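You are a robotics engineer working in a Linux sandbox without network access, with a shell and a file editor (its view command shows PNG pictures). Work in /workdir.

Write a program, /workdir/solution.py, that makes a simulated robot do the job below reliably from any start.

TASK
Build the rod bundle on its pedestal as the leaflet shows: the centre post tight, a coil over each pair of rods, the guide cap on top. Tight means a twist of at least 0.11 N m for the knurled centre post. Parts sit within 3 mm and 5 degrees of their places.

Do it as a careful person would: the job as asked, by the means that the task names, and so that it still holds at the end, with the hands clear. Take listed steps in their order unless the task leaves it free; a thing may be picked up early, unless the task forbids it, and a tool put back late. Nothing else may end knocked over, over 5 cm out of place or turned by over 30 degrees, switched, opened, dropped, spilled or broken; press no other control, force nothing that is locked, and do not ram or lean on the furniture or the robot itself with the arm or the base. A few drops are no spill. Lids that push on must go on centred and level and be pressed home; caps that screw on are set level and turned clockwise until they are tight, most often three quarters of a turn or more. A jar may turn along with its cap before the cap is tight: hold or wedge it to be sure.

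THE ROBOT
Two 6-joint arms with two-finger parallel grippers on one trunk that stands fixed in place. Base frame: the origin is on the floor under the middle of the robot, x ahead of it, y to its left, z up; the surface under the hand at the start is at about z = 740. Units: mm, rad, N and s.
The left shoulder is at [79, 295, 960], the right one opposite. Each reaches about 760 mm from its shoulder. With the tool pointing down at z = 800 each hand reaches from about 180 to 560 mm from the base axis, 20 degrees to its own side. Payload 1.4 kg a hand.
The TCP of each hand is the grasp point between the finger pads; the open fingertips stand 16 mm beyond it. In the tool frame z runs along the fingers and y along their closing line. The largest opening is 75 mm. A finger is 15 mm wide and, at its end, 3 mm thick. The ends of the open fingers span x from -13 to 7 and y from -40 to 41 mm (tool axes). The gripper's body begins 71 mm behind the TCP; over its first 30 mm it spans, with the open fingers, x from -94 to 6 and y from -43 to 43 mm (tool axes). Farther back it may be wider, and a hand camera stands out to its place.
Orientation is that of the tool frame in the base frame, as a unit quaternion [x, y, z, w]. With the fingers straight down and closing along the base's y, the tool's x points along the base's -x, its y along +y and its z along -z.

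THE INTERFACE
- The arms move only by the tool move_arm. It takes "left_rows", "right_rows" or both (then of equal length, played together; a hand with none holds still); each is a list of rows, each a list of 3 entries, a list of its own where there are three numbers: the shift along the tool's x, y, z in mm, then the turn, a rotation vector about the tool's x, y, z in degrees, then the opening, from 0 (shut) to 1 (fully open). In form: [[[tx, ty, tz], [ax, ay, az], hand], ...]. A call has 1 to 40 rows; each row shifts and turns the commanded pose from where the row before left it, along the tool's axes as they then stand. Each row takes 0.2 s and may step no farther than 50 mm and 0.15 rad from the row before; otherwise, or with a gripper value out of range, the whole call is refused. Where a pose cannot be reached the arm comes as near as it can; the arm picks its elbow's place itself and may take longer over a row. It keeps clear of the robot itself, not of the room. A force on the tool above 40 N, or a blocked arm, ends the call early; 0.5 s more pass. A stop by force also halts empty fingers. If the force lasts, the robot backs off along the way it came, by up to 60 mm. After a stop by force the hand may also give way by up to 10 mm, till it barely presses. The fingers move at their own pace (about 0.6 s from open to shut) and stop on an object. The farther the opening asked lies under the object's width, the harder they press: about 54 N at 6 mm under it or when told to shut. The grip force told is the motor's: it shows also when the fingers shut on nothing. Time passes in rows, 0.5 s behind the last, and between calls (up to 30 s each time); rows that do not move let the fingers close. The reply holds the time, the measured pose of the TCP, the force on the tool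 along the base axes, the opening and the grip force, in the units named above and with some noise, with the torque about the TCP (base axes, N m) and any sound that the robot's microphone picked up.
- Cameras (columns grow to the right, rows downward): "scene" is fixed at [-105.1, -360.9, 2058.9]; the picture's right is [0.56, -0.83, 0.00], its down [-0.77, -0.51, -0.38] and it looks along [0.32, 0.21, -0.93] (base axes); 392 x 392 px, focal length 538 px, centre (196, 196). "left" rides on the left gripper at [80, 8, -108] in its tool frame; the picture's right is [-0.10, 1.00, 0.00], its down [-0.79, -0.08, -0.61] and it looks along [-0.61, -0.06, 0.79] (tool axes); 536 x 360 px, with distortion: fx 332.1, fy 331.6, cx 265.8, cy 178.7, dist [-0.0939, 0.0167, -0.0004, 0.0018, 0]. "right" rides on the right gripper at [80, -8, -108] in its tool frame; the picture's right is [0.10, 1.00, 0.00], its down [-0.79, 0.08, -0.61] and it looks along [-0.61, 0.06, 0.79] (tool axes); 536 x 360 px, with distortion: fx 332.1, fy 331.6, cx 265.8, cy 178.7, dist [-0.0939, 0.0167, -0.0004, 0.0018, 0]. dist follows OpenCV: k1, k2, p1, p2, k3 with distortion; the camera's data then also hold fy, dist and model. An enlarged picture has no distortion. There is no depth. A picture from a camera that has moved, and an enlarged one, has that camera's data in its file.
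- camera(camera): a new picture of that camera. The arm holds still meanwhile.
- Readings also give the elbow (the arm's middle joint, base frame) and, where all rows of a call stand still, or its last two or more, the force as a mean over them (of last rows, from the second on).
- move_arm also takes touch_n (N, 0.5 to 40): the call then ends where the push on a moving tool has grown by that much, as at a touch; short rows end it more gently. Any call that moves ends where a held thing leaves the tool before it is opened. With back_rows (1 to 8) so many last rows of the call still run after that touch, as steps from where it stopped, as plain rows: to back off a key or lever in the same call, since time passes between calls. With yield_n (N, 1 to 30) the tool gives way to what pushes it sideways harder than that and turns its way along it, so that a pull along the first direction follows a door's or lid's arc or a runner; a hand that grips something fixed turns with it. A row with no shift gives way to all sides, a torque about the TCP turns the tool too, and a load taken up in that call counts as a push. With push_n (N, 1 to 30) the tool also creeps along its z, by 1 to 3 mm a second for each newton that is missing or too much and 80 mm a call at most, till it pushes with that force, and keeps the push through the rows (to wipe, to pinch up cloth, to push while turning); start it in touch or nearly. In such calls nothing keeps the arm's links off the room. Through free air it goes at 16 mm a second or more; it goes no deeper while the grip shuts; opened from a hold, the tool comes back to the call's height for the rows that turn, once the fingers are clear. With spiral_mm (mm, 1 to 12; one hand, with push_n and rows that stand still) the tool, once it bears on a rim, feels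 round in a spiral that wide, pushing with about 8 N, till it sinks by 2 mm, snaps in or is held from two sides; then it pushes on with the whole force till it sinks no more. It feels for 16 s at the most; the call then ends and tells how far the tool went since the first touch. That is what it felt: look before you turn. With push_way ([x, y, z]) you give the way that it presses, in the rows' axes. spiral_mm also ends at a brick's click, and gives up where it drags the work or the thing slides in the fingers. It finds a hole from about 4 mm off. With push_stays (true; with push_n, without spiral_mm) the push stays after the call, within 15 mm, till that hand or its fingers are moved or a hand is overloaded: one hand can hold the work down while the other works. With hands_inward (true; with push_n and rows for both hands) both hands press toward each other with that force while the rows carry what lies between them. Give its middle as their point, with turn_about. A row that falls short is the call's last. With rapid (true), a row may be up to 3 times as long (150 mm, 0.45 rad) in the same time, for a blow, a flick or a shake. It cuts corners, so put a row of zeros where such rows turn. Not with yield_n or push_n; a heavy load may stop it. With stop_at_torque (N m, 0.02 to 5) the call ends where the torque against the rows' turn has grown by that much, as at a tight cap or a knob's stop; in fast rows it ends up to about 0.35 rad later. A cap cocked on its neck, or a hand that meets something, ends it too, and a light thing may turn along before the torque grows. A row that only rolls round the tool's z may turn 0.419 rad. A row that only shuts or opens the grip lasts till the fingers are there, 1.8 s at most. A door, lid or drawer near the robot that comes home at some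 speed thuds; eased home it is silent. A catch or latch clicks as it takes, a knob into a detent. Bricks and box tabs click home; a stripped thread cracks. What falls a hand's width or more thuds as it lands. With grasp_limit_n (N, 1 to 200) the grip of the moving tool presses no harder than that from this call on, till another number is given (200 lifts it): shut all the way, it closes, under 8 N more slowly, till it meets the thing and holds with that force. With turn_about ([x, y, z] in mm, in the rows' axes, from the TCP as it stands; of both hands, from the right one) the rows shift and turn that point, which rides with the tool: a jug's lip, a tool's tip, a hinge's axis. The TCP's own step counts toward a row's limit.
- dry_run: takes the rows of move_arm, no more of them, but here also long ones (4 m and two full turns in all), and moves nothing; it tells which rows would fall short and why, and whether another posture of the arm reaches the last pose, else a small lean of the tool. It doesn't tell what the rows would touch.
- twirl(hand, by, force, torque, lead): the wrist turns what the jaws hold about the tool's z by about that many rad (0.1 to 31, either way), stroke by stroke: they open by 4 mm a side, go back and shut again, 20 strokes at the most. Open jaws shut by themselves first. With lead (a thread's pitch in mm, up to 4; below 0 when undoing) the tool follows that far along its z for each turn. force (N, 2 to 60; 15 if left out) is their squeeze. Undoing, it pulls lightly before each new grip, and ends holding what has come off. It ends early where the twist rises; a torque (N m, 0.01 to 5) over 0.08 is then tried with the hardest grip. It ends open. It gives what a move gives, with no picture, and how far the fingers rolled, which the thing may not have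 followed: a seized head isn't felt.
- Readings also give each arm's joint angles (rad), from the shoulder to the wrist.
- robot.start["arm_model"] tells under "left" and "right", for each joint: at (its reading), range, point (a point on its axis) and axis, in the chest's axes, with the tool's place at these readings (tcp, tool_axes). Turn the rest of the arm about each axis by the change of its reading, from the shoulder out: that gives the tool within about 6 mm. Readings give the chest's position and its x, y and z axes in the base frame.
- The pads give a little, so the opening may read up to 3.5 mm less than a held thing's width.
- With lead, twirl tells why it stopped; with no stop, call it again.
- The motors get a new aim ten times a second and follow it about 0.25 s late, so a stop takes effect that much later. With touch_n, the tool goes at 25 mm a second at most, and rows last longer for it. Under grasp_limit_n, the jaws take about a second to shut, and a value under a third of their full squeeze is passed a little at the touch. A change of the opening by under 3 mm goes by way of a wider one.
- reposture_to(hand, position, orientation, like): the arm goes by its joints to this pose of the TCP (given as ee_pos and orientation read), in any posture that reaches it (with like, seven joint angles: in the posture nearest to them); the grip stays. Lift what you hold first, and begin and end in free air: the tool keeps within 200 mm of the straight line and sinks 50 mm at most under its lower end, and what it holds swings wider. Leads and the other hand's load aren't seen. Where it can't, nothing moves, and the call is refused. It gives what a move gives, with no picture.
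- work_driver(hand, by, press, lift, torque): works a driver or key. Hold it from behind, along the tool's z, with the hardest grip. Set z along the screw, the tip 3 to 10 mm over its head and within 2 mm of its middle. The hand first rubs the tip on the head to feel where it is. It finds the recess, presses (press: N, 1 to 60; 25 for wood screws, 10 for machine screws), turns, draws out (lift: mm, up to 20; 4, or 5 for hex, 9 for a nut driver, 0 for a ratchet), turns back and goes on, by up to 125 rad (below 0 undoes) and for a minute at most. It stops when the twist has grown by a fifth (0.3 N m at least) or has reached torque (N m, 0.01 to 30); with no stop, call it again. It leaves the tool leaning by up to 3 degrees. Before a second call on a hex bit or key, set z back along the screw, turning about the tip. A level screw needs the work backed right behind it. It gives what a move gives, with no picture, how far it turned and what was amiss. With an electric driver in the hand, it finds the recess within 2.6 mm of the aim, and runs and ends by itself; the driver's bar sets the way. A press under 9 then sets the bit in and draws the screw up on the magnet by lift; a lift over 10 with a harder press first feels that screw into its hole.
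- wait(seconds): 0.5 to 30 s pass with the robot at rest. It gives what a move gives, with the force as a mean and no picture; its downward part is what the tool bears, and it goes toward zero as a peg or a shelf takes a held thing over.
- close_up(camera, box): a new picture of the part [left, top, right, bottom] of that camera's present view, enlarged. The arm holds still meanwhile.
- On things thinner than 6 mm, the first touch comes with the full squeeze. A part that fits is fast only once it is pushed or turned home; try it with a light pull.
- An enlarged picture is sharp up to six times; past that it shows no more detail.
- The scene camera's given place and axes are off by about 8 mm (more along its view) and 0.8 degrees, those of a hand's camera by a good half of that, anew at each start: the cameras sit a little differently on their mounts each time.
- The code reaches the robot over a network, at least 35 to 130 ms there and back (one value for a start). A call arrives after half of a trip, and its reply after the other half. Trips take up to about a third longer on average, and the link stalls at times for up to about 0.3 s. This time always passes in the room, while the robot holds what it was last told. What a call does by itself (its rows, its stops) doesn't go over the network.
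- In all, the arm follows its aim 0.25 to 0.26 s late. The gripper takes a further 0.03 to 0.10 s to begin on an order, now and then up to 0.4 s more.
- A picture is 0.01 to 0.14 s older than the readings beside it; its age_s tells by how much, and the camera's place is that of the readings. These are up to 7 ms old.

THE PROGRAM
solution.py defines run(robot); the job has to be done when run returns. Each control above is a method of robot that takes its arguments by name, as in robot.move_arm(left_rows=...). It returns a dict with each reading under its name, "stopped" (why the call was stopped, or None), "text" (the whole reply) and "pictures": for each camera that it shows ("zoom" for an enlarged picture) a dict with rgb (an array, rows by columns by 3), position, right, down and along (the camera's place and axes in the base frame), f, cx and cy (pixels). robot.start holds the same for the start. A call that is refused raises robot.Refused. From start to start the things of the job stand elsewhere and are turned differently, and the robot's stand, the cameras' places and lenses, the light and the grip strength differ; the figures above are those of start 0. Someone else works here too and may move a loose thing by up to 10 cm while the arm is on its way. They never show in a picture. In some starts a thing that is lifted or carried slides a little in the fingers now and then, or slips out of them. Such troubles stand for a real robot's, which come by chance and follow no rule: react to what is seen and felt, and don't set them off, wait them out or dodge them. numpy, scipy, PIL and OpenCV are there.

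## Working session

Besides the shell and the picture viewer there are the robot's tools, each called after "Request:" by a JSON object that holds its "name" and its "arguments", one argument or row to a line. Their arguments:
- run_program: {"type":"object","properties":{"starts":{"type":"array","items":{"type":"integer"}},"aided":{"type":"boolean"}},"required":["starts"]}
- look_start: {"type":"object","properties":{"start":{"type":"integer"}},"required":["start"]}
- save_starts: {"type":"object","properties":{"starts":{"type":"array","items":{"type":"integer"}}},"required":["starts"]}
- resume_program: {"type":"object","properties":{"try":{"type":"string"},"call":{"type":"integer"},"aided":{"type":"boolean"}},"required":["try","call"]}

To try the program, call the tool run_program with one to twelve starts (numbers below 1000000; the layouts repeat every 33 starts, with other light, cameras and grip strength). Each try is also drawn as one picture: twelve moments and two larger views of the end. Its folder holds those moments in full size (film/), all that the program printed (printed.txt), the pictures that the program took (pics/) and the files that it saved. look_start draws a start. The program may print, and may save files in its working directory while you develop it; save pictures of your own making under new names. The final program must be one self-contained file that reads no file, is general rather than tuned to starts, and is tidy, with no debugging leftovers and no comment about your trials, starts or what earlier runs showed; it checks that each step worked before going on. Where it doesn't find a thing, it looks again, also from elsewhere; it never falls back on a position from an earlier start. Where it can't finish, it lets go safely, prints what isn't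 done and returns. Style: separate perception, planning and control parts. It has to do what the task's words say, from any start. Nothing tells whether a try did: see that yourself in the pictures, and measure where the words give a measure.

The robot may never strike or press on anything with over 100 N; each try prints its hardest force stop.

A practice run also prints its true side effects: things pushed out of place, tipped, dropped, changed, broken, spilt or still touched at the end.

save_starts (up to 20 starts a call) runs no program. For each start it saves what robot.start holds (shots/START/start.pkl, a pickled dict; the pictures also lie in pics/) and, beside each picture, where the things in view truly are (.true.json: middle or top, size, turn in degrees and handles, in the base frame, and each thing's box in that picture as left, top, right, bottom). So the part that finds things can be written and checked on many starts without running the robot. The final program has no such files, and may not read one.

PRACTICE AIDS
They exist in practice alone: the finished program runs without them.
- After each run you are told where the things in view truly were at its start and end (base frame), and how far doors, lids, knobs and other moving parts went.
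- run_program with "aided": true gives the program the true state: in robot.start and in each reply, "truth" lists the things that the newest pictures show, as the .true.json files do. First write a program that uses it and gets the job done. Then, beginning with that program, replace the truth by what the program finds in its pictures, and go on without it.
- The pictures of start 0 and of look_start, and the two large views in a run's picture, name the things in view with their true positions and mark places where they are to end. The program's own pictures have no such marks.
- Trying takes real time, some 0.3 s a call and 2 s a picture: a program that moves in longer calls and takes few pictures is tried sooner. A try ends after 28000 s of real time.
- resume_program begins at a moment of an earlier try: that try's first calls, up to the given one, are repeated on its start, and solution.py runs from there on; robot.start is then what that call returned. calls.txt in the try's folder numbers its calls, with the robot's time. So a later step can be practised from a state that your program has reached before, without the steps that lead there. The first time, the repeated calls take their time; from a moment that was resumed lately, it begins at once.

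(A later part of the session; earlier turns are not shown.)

View /workdir/v/a.png

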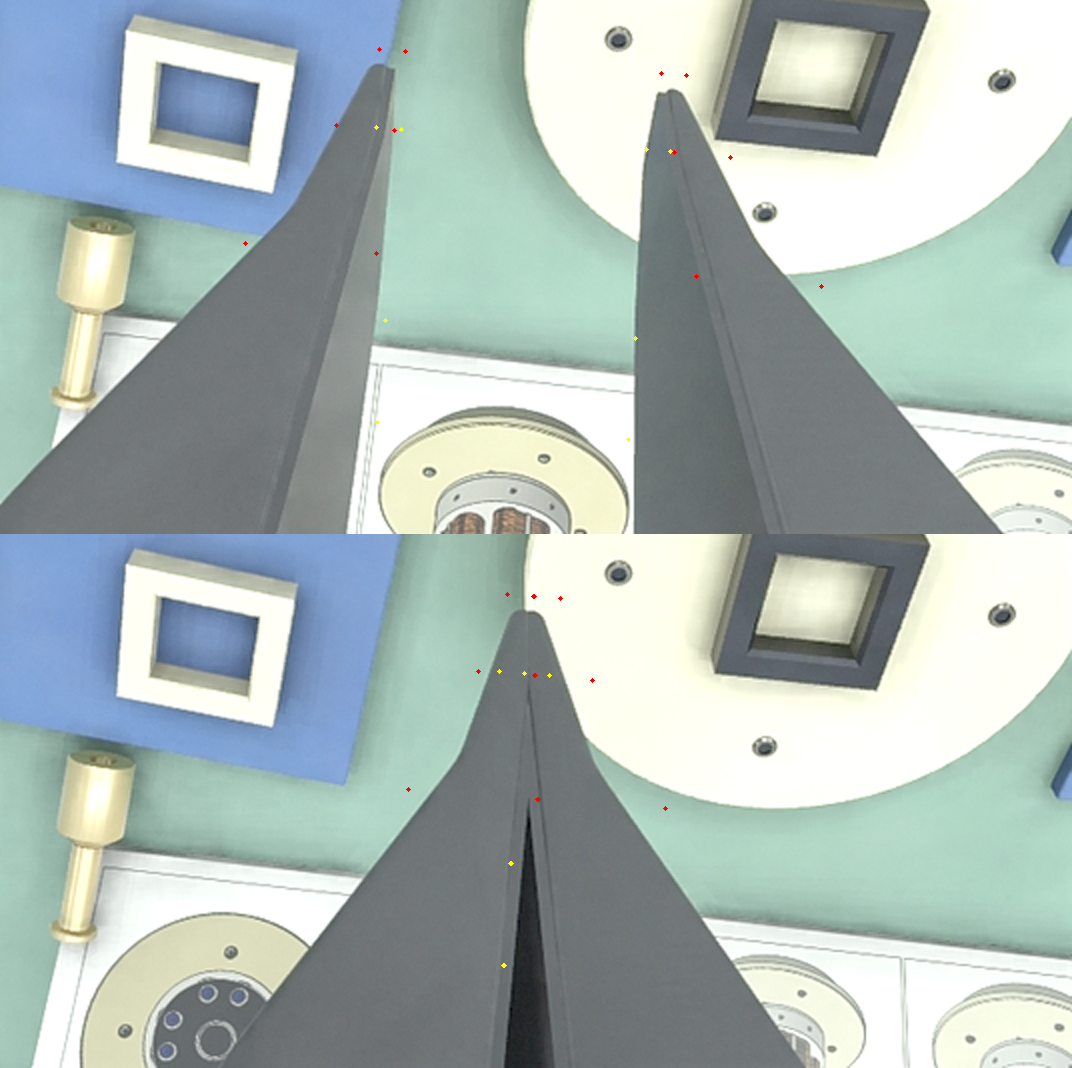

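```bash
cd /workdir; ls; cat dev/base.py; cat dev/kin.py
```

```text
dev
mont.py
pics
runs
shots
solution.py
start0
tab.py
v
import numpy as np, cv2, pickle, time
from scipy.spatial.transform import Rotation as Rot
np.set_printoptions(precision=2,suppress=True,linewidth=200)
def T_(R,p):
    T=np.eye(4);T[:3,:3]=R;T[:3,3]=p;return T
def inv(T): return T_(T[:3,:3].T,-T[:3,:3].T@T[:3,3])
def rot(ax,deg): return Rot.from_euler(ax,deg,degrees=True).as_matrix()
DOWN=np.diag([-1.,1,-1])
def down(yaw=0,pitch=0,side=0): return rot('z',yaw)@rot('y',-pitch)@rot('x',side)@DOWN
def campose(p): return T_(np.array([p['right'],p['down'],p['along']]).T,p['position'])
class Arm:
    def __init__(s,robot,side):
        s.robot,s.side=robot,side; s.r=robot.start; s.cmd=s.pose(); s.open=s.r[side+'_grip_width']/75 if s.r[side+'_grip_width']<74 else 1.
        if side in s.r.get('pictures',{}):
            s.pic0=s.r['pictures'][side]; s.mount=inv(s.pose())@campose(s.pic0)
    def pose(s): return T_(Rot.from_quat(s.r[s.side+'_orientation']).as_matrix(),s.r[s.side+'_ee_pos'])
    def rows(s,a,b,op,step=40,ang=0.13):
        d=inv(a)@b; rv=Rot.from_matrix(d[:3,:3]).as_rotvec()
        n=int(max(1,np.ceil(np.linalg.norm(d[:3,3])/step),np.ceil(np.linalg.norm(rv)/ang)))
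        out=[]
        for i in range(n):
            Ri=Rot.from_rotvec(rv*i/n).as_matrix()
            out.append([(Ri.T@d[:3,3]/n).tolist(),np.degrees(rv/n).tolist(),float(op)])
        return out
    def go(s,T,op=None,step=40,**kw):
        if op is not None: s.open=op
        rows=s.rows(s.cmd,T,s.open,step)
        for i in range(0,len(rows),40):
            s.r=s.robot.move_arm(**{s.side+'_rows':rows[i:i+40]},**kw)
            if s.r['stopped']:
                print('STOP',s.r['stopped']); s.cmd=s.pose(); return False
        s.cmd=T.copy()
        if 'short' in s.r['text']: print([l for l in s.r['text'].split('\n') if 'short' in l])
        return True
    def cam(s): return s.pose()@s.mount
    def zoom(s,P,mm):
        c=inv(s.cam())@np.r_[P,1]; p=s.pic0
        x,y=c[:2]/c[2]; r2=x*x+y*y; k=1+p['dist'][0]*r2+p['dist'][1]*r2*r2
        u,v=p['cx']+p['f']*x*k,p['cy']+p['fy']*y*k
        h=mm/c[2]*p['f']/2; w=h*536/360
        box=[max(0,u-w),max(0,v-h),min(536,u+w),min(360,v+h)]
        return s.robot.close_up(camera=s.side,box=[int(b) for b in box])
    def view(s,P,dist,R,ray=(0,-0.15,1)):
        ray=np.array(ray)/np.linalg.norm(ray)
        return T_(R,np.array(P)-R@(s.mount[:3,:3]@ray*dist+s.mount[:3,3]))
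LOG=[]
def log(tag,r):
    LOG.append((tag,r)); 
def dump(): pickle.dump(LOG,open('log.pkl','wb'))
def truth(r,name): return [t for t in r['truth'] if name in t['name']]
def jgo(A,T,op=None,**kw):
    k=Kin(A.side); q0,q1=k.ik(A.cmd),k.ik(T)
    if op is not None: A.open=op
    if q1 is None or k.margin(T)<0: print('unreachable',T[:3,3],q1); return False
    pts=[k.fk(q0+(q1-q0)*t) for t in np.linspace(0,1,5)]
    rows=sum([A.rows(a,b,A.open) for a,b in zip(pts,pts[1:])],[])
    for i in range(0,len(rows),40):
        A.r=A.robot.move_arm(**{A.side+'_rows':rows[i:i+40]},**kw)
        if A.r['stopped'] or 'short' in A.r['text']:
            print(A.r['stopped'],[l for l in A.r['text'].split('\n') if 'short' in l]); A.cmd=A.pose(); return False
    A.cmd=T.copy(); return True
# ---- kinematics
class Kin:
    UP,FX,FZ,WR,TX,TZ=264.,-60.,245.,74.,44.,166.3
    LO=np.array([-2.583,-1.535,0.035,-1.535,0.035,-2.059]); HI=np.array([3.019,2.059,3.054,1.535,3.106,2.059])
    def __init__(s,side):
        s.sg=1. if side=='right' else -1.; s.base=np.array([60.,-300*s.sg,960.])
    def frames(s,q):
        r=lambda ax,a:Rot.from_euler(ax,a).as_matrix()
        Ts=[T_(r('z',s.sg*q[0]),s.base)]
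        Ts.append(Ts[-1]@T_(r('y',q[1]),[20,0,0]))
        Ts.append(Ts[-1]@T_(r('y',q[2]),[0,0,s.UP]))
        Ts.append(Ts[-1]@T_(r('y',q[3]),[s.FX,0,s.FZ]))
        Ts.append(Ts[-1]@T_(r('x',s.sg*(q[4]-np.pi/2)),[0,0,s.WR]))
        Ts.append(Ts[-1]@T_(r('z',s.sg*q[5]),[0,0,0]))
        Ts.append(Ts[-1]@T_(np.eye(3),[s.TX,0,s.TZ]))
        return Ts
    def fk(s,q): return s.frames(q)[-1]
    def ik(s,T):
        R=T[:3,:3]; w=T[:3,3]-R@[s.TX,0,s.TZ]-s.base
        a=np.arctan2(w[1],w[0]); Rz=Rot.from_euler('z',a).as_matrix(); Rl=Rz.T@R; w=Rz.T@w
        p,y,r=Rot.from_matrix(Rl).as_euler('YXZ')
        if p<-1: p+=2*np.pi
        x,z=w[0]-20-s.WR*np.sin(p),w[2]-s.WR*np.cos(p)
        F=np.hypot(s.FX,s.FZ); d=np.hypot(x,z); c=(d*d-s.UP**2-F*F)/(2*s.UP*F)
        if abs(c)>1: return None
        e=np.arccos(c); q2=np.arctan2(x,z)-np.arctan2(F*np.sin(e),s.UP+F*np.cos(e)); q3=e+np.arctan2(-s.FX,s.FZ)
        return np.array([s.sg*a,q2,q3,p-q2-q3,np.pi/2+s.sg*y,s.sg*r])
    def margin(s,T):
        q=s.ik(T)
        if q is None: return -1.
        lo=s.LO.copy(); lo[2]=0.4
        return float(min((q-lo).min(),(s.HI-q).min()))
def joints(r,side): return np.array(r[side+'_joint angles'])[[0,1,3,4,5,6]]
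```

```bash
cd /workdir; cat dev/fit.py; cat dev/g2.py; cat dev/g3.py; cat dev/c2.py
```

```text
def ap(T,P): return np.asarray(P,float)@T[:3,:3].T+T[:3,3]
def twist(x): return T_(Rot.from_rotvec(x[3:]).as_matrix(),x[:3])
def unit(v): v=np.asarray(v,float); return v/(np.linalg.norm(v,axis=-1,keepdims=True)+1e-12)
LUM=np.array([1,1,1.])/3; ANY=np.zeros(3)
class View:
    def __init__(s,p,cam=None):
        s.rgb=p['rgb']; s.f,s.cx,s.cy=p['f'],p['cx'],p['cy']; s.cam=campose(p) if cam is None else cam
        s.img=cv2.GaussianBlur(p['rgb'].astype(np.float32),(0,0),0.8)
    def px(s,Pc): return Pc[...,:2]/Pc[...,2:]*s.f+[s.cx-.5,s.cy-.5]
    def ray(s,uv): uv=np.asarray(uv,float); return unit(np.concatenate([(uv-[s.cx-.5,s.cy-.5])/s.f,np.ones(uv.shape[:-1]+(1,))],-1))
    def sample(s,uv):
        return cv2.remap(s.img,uv[...,0].astype(np.float32),uv[...,1].astype(np.float32),cv2.INTER_CUBIC,borderMode=cv2.BORDER_REPLICATE)
def rows(P,tan,out,eye,col):
    """point, outward normal of the sight plane, colour rise outward"""
    N=unit(np.cross(tan,P-eye)); N=N*np.where((N*out).sum(-1)<0,-1,1)[:,None]
    return np.c_[P,N,np.tile(col,(len(P),1))]
def ring(r,z,n,eye,col,c=(0,0),part='all'):
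    a=(np.arange(n)+.5)*2*np.pi/n; o=np.c_[np.cos(a),np.sin(a),0*a]; P=o*r+[c[0],c[1],z]
    E=rows(P,np.c_[-o[:,1],o[:,0],0*a],o,eye,col); f=(o*unit(eye-P)).sum(1)
    return E if part=='all' else E[f>.05] if part=='near' else E[f<-.05]
def seg(a,b,out,n,eye,col):
    a,b=np.array(a,float),np.array(b,float); t=(np.arange(n)[:,None]+1)/(n+1)
    return rows(a+(b-a)*t,b-a,np.array(out,float),eye,col)
def flanks(r0,z0,r1,z1,n,eye,col,c=(0,0)):
    d=eye[:2]-c; k=(r1-r0)/(z1-z0); ca=(r0+k*(eye[2]-z0))/np.linalg.norm(d)
    if abs(ca)>.97: return np.zeros((0,9))
    E=[]
    for sg in(1,-1):
        a=np.arctan2(d[1],d[0])+sg*np.arccos(ca); o=np.array([np.cos(a),np.sin(a),0])
        E.append(seg(o*r0+[*c,z0],o*r1+[*c,z1],o,n,eye,col))
    return np.vstack(E)
def frustum(P,r0,z0,r1,z1,c=(0,0)):
    z=P[...,2]; r=np.hypot(P[...,0]-c[0],P[...,1]-c[1])
    return np.maximum(r-np.interp(z,[z0,z1],[r0,r1]),np.maximum(z0-z,z-z1))
STEPS=np.r_[0.7,1.5,2.5,4,6,np.arange(8,60,3.),np.arange(60,130,5.)]
def hidden(P,c,dist):
    return (dist(P[:,None]+unit(c-P)[:,None]*STEPS[:,None])<-.12).any(1)
def search(v,T,E,win):
    uv=v.px(ap(T,E[:,:3])); n=unit((E[:,3:6]@T[:3,:3].T)[:,:2]); t=np.c_[-n[:,1],n[:,0]]
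    o=np.arange(-win-1,win+1.01,.5)
    prof=sum(v.sample(uv[:,None]+n[:,None]*o[:,None]+k*t[:,None]) for k in(-1.5,0,1.5))/3
    g=(prof[:,2:]-prof[:,:-2]); o=o[1:-1]
    r=np.einsum('nkc,nc->nk',g,E[:,6:9]); free=~E[:,6:9].any(1); r[free]=np.linalg.norm(g[free],axis=2)/1.7
    pk=np.zeros_like(r); m=(r[:,1:-1]>=r[:,2:])&(r[:,1:-1]>r[:,:-2]); pk[:,1:-1]=np.where(m,r[:,1:-1],0)
    k=np.argmax(np.sqrt(np.maximum(pk,0))*np.exp(-.5*(o/win)**2),1).clip(1,len(o)-2); i=np.arange(len(k))
    a,b,c=r[i,k-1],r[i,k],r[i,k+1]; d=o[k]+.25*(a-c)/np.minimum(a-2*b+c,-1e-6)
    h,w=v.img.shape[:2]
    ok=(pk[i,k]>1.5)&(uv[:,0]>3)&(uv[:,0]<w-4)&(uv[:,1]>3)&(uv[:,1]<h-4)
    return uv+n*d[:,None],n,ok*np.minimum(pk[i,k]/5,1),d
def fit(v,model,T,wins=(14,10,7,5,3,2,2),prior=(20,.1)):
    T=T.copy()
    for win in wins:
        c=inv(T)[:3,3]; E=model.edges(c); E=E[~hidden(E[:,:3],c,model.dist)]
        q,n,w,d=search(v,T,E,win)
        for it in range(3):
            Pc=ap(T,E[:,:3]); e=((q-v.px(Pc))*n).sum(1)
            g=np.c_[n,-(n*Pc[:,:2]).sum(1)/Pc[:,2]]*v.f/Pc[:,2:]@T[:3,:3]
            J=np.c_[g,np.cross(E[:,:3],g)]
            sc=max(win/(1+it*.75),.7); W=w/(1+(e/sc)**2)**2/sc**2
            x=np.linalg.solve(J.T@(J*W[:,None])+np.diag(np.repeat(prior,3)**-2.),J.T@(W*e))
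            T=T@twist(x)
    return T,dict(E=E,q=q,n=n,w=w,e=e,score=float(np.mean((w>.3)*(abs(e)<1.2))))
def draw(v,T,info,sc=2,gam=.7):
    im=cv2.resize((255*(v.rgb/255.)**gam).astype('uint8'),None,fx=sc,fy=sc,interpolation=cv2.INTER_CUBIC)
    for p,e,w in zip(v.px(ap(T,info['E'][:,:3])),info['e'],info['w']):
        cv2.circle(im,tuple(int(x) for x in (p+.5)*sc),1,(0,255,0) if abs(e)<1.2 and w>.3 else (255,0,0),-1)
    return im
def learn(cls,p,data,fixed=(),rounds=5,wins=(8,5,3,2)):
    """shared dimensions from several views"""
    names=list(p)
    for rnd in range(rounds):
        H=np.diag([1e9 if n in fixed else 1. for n in names]);b=np.zeros(len(p)); M=cls(**p)
        for D in data:
            v=D['v']; T,i=fit(v,M,D['T'],wins); D['T'],D['i']=T,i; c=inv(T)[:3,3]
            E0=M.edges(c); vis=~hidden(E0[:,:3],c,M.dist); q,n,w,d=search(v,T,E0[vis],6 if rnd<rounds-2 else 3)
            res=lambda T,E:((q-v.px(ap(T,E[vis][:,:3])))*n).sum(1)
            e=res(T,E0); Es=[cls(**{**p,k:p[k]+1e-4}).edges(c) for k in names]
            if any(len(E)!=len(E0) for E in Es): continue
            Jp=np.array([(res(T,E)-e)/1e-4 for E in Es]).T; Jt=np.array([(res(T@twist(1e-5*x),E0)-e)/1e-5 for x in np.eye(6)]).T
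            W=np.sqrt(w/(1+(e/(4 if rnd<rounds-2 else 1.5))**2)**2); Jp*=W[:,None];Jt*=W[:,None];e=e*W
            Jp-=Jt@np.linalg.lstsq(Jt,Jp,rcond=1e-6)[0]; H+=Jp.T@Jp;b-=Jp.T@e
        p={k:p[k]+x for k,x in zip(names,np.linalg.solve(H,b))}
    print({k:round(float(x),2) for k,x in p.items()},[round(D['i']['score'],2) for D in data][:12]); return p
class P_:
    def __init__(s,**p): s.__dict__.update(p)
def pattern(a,b): return [(x,y) for u in(a,-a) for w in (b,-b) for x,y in((u,w),(w,u))]
for f in ['base','kin','fit']: exec(open(f'dev/{f}.py').read())
L5=dict(pickle.load(open('runs/005_start1/log.pkl','rb')));L7=pickle.load(open('runs/007_start17/log.pkl','rb'))
Z=lambda r:View(r['pictures']['zoom'])
def l7(tag): return [Z(d['z']) for t,d in L7 if t==tag]
def start(v,cls,p,P,uv,Rs):
    best=None
    for R in Rs:
        T=inv(v.cam)@T_(R,P); Rr=Rot.align_vectors([v.ray(uv)],[T[:3,3]])[0].as_matrix(); T=T_(Rr,[0,0,0])@T
        T,i=fit(v,cls(**p),T,(20,14,10,7,5,4,3,3))
        if best is None or i['score']>best['i']['score']: best=dict(v=v,T=T,i=i)
    return best
class Collar(P_):  # origin: middle of the top face
    def edges(s,e): return np.vstack([ring(44,0,80,e,ANY),ring(44,-s.t,80,e,ANY,part='near'),flanks(44,-s.t,44,0,5,e,ANY),ring(s.rh,s.h,40,e,ANY),flanks(s.rh,0,s.rh,s.h,5,e,ANY),ring(s.rs,s.hs,16,e,ANY),flanks(4,s.h,4,s.hs,4,e,ANY)]+[ring(s.r,0,14,e,LUM,c) for c in pattern(s.a,s.b)])
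    def dist(s,P): return np.minimum.reduce([frustum(P,44,-s.t,44,0),frustum(P,s.rh,0,s.rh,s.h),frustum(P,4,0,4,s.hs-1)])
class Cap(P_):
    def edges(s,e): return np.vstack([ring(39,0,80,e,ANY),ring(39,-s.t,80,e,ANY,part='near'),ring(s.rt,s.h,40,e,ANY),flanks(s.rk,s.h0,s.rk,s.h-2,5,e,ANY),ring(s.rk,s.h0,40,e,ANY,part='near'),flanks(s.rn,0,s.rn,s.h0,5,e,ANY)]+[ring(s.r,0,14,e,ANY,c) for c in pattern(s.a,s.b)])
    def dist(s,P): return np.minimum.reduce([frustum(P,39,-s.t,39,0),frustum(P,s.rk,s.h0,s.rk,s.h-2),frustum(P,s.rk,s.h-2,s.rt,s.h),frustum(P,s.rn,0,s.rn,s.h0)])
class Post(P_):
    def edges(s,e): return np.vstack([ring(s.R,0,40,e,ANY),ring(s.R,s.h1,40,e,ANY),flanks(s.R,0,s.R,s.h1,10,e,ANY),flanks(s.r,s.h2,s.r,s.h3,10,e,ANY),ring(s.r,s.h2,24,e,ANY),ring(s.rh,s.h3,40,e,ANY),ring(s.rh,63.3,40,e,ANY)]+([ring(s.rb,0,20,e,ANY)] if e[2]<0 else []))
    def dist(s,P): return np.minimum.reduce([frustum(P,s.R,0,s.R,s.h1),frustum(P,s.R,s.h1,s.r,s.h2),frustum(P,s.r,s.h1,s.r,s.h3),frustum(P,s.rh,s.h3,s.rh,63.3)])
class Coil(P_):
    def stad(s,r,z,e,col):
        E=[]
        for g in (1,-1):
            R=ring(r,z,32,e,col,(g*s.L,0)); E+=[R[(R[:,0]-g*s.L)*g>0],seg((-s.L,g*r,z),(s.L,g*r,z),(0,g,0),8,e,col)]
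        return np.vstack(E)
    def edges(s,e):
        E=[s.stad(s.R,z,e,CU) for z in(17,-17)]; E=[x[np.array([(s.dist(x[:,:3]+unit(x[:,:3]-e)*k)>-.15) for k in (1,3,6)]).all(0)] for x in E]
        for g in(1,-1):
            F=flanks(s.R,-17,s.R,17,8,e,CU,(g*s.L,0)); E.append(F[(F[:,0]-g*s.L)*g>0])
        return np.vstack(E+[s.stad(s.r,17,e,ANY)])
    def dist(s,P):
        r=np.hypot(np.maximum(abs(P[...,0])-s.L,0),P[...,1]); return np.maximum(np.maximum(r-s.R,s.r-r),abs(P[...,2])-17)
CU=np.array([-.7,.7,0]); ims=[]
yaws=[rot('z',a) for a in range(0,90,10)]
p=dict(t=23,rh=12,h=20,rs=3.3,hs=32,r=5,a=29,b=10); V=l7('collar')
D=[start(Z(L5['collar_z']),Collar,p,[319,-121,777],(268,170),[r@rot('x',0) for r in yaws])]+[start(V[i],Collar,p,[538,-497,773],uv,yaws) for i,uv in[(0,(263,190)),(1,(263,180)),(2,(262,178))]]
p=learn(Collar,p,D); ims+=[draw(d['v'],d['T'],d['i'],1) for d in D[1:]]
print([np.round((d['v'].cam@d['T'])[:3],2) for d in D[3:]])
p=dict(t=8,rt=11,h=26,rk=12,h0=10,rn=7,r=5,a=29,b=10); V=l7('cap')
D=[start(Z(L5['cap_z']),Cap,p,[282,-267,748],(263,158),yaws),start(V[0],Cap,p,[338,-299,753],(270,140),yaws),start(V[1],Cap,p,[338,-299,753],(267,168),yaws)]
p=learn(Cap,p,D); ims+=[draw(d['v'],d['T'],d['i'],1,.45) for d in D]
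p=dict(R=11,h1=26,h2=30,r=5,h3=61,rh=8,rb=4.5)
D=[start(Z(L5['post_z']),Post,p,[582,-325,740],(268,100),[np.eye(3)]),start(l7('post')[0],Post,p,[536,-327,750],(305,78),[rot('z',a)@rot('y',64) for a in(-20,-10,0,10,20)])]
p=learn(Post,p,D,['R']); ims+=[draw(d['v'],d['T'],d['i'],1) for d in D]
p=dict(R=9.7,r=5.7,L=10)
D=[start(Z(L5['coil_z']),Coil,p,[329,418,757],(300,165),[rot('z',142)]),start(Z(L5['coil2_z']),Coil,p,[588,352,757],(280,195),[rot('z',215)])]
p=learn(Coil,p,D,[]); ims+=[draw(d['v'],d['T'],d['i'],1) for d in D[:1]]
cv2.imwrite('v/a.png',np.vstack([np.hstack(ims[i:i+3]) for i in(0,3,6)])[:,:,::-1])
for f in ['base','kin','fit']: exec(open(f'dev/{f}.py').read())
for st,ped,BL,BR,TR in [(1,(430,40),(250,143),(444,255),(535,120)),(0,(380,-60),(257,133),(429,267),(516,131)),(5,(480,-110),(310,235),(458,354),(552,250)),(4,(380,-60),None,(426,222),(464,81)),(3,(380,40),None,(407,340),(467,228))]:
    v=View(pickle.load(open(f'shots/{st}/start.pkl','rb'))['pictures']['scene']); c=v.cam[:3,3]
    ray=lambda uv:v.cam[:3,:3]@v.ray(np.array(uv)/1.5-.5)
    on=lambda uv,ax,val:c+ray(uv)*(val-c[ax])/ray(uv)[ax]
    br=on(BR,2,740); o=np.r_[ped,740]
    print(st,on(BL,2,740)-o if BL else None,br-o,on(TR,1,br[1])-o)
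L5=dict(pickle.load(open('runs/005_start1/log.pkl','rb')))
Z=lambda r:View(r['pictures']['zoom'])
def box(P,c,h): return (abs(P-c)-h).max(-1)
def boxedges(c,h,e,col,n=10):
    E=[]
    for ax in range(3):
        u,w=[(1,2),(0,2),(0,1)][ax]
        for a in(1,-1):
            for b in(1,-1):
                o=np.zeros(3);o[u]=a;o[w]=b; d=np.eye(3)[ax]*h; m=c+o*h
                if max((e-m)[u]*a,(e-m)[w]*b)>0: E.append(seg(m-d,m+d,o,n,e,col))
    return np.vstack(E)
class Rack(P_):
    def edges(s,e):
        E=[boxedges(np.array([s.x,s.y,-s.t/2]),np.array([s.hx,s.hy,s.t/2]),e,ANY)]
        for x in(-22,22):
            for y in(-57,-19,19,57):
                E+=[flanks(s.r,2,s.r,s.zb,8,e,ANY,(x,y)),flanks(s.r2,s.zb,s.r2,s.zc,3,e,ANY,(x,y)),ring(s.rh,0,12,e,LUM,(x,y),'near'),ring(s.r2,s.zb,12,e,np.array([.5,.5,-1]),(x,y),'near')*[1,1,1,1,1,1,1,1,1],flanks(s.r2,s.zc,s.rt,s.zt,3,e,ANY,(x,y))]
        return np.vstack(E)
    def dist(s,P): return np.minimum.reduce([box(P,np.array([s.x,s.y,-s.t/2]),np.array([s.hx,s.hy,s.t/2]))]+[frustum(P,3.5,0,3.5,98,(x,y)) for x in(-22,22) for y in(-57,-19,19,57)])
v=Z(L5['rods_z']); p=dict(x=0,y=0,t=18,hx=35,hy=75,r=4,r2=4,zb=80,zc=96,zt=104,rt=1.5,rh=5)
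T=inv(v.cam)@T_(rot('z',1),[459,251.5,766]); 
import cv2
obj=np.array([[-22,-57,0],[-22,-19,0],[-22,19,0],[-22,57,0],[22,-57,0],[-22,-57,104],[22,-57,104],[22,19,104]],float)
img=(np.array([[1506,1022],[1579,1008],[1655,993],[1734,977],[1529,1082],[1500,1191],[1527,1243],[1688,1220]])-[1286,856])/1.2
ok,rv,tv=cv2.solvePnP(obj,img,np.array([[v.f,0,v.cx],[0,v.f,v.cy],[0,0,1]]),None,cv2.Rodrigues(T[:3,:3])[0],T[:3,3].copy(),True)
D=[dict(v=v,T=T_(cv2.Rodrigues(rv)[0],tv.ravel()))]
p=learn(Rack,p,D,['zt','rt'],7,(6,4,3,2)); cv2.imwrite('v/a.png',draw(v,D[0]['T'],D[0]['i'],2.5)[:,200:1200,::-1])
for f in ['base','kin','fit']: exec(open(f'dev/{f}.py').read())
from scipy.optimize import least_squares
out=[o for o in pickle.load(open('dev/cal.pkl','rb')) if o['score']>.7]
def grav(k,q):
    F=k.frames(q); axes=[(0,2,k.sg),(1,1,1),(2,1,1),(3,1,1),(4,0,k.sg),(5,2,k.sg)]
    masses=[(1,1.2,[0,0,132]),(2,.9,[-50,0,120]),(3,.45,[0,0,50]),(4,.35,[0,0,20]),(5,.7,[10,0,70])]
    tq=np.zeros(6)
    for j,(fi,a,s) in enumerate(axes):
        for b,m,c in masses:
            if b>=fi: tq[j]+=np.cross(ap(F[b],np.array(c,float))-F[fi][:3,3],[0,0,-9.81*m*1e-3])@F[fi][:3,a]*s
    return tq
for use in ['o','om','omg','ombg','omgbs','omgbsB']:
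  print('=====',use)
  for st in [0,4,12]:
    for side in ['right','left']:
        D=[o for o in out if o['st']==st and o['side']==side]; k=Kin(side)
        for o in D:
            o['qq']=k.ik(o['tool']); o['g']=grav(k,o['q']); o['m']=inv(o['tool'])@o['Cr']; o['s']=np.sign(o['q']-o['q0'])
        def res(x):
            r=[]
            for o in D:
                q=o['qq']+x[:6]
                if 'g' in use: q=q+x[12:18]*o['g']
                if 'b' in use: q=q+x[18:24]*o['s']
                if 's' in use: q=q+x[24:30]*(o['qq']-[.5,.5,1.5,1,1.57,0])
                C=k.fk(q)@o['m']@twist(x[6:12]*('m' in use))
                if 'B' in use: C=T_(np.eye(3),k.base)@twist(x[30:36])@T_(np.eye(3),-k.base)@C
                d=inv(C)@o['C']; p=ap(inv(o['C']),np.array([400,-50,775.]))
                r+=[ap(d,p)-p,Rot.from_matrix(d[:3,:3]).as_rotvec(degrees=True)*3]
            return np.r_[np.concatenate(r),x*np.r_[[3]*6,[.1]*3,[30]*3,[30]*6,[30]*6,[10]*6,[.1]*3,[30]*3]]
        s=least_squares(res,np.zeros(36)); r=s.fun[:-36].reshape(-1,6);x=s.x
        print(st,side,len(D),'rms',r[:,:3].std(0),r[:,3:].std(0)/3,'off',np.degrees(x[:6]),'mnt',x[6:9],np.degrees(x[9:12]))
        if 'g' in use: print('       g',np.degrees(x[12:18]),'b',np.degrees(x[18:24]),'s',x[24:30]*100,'B',x[30:33],np.degrees(x[33:]))
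```

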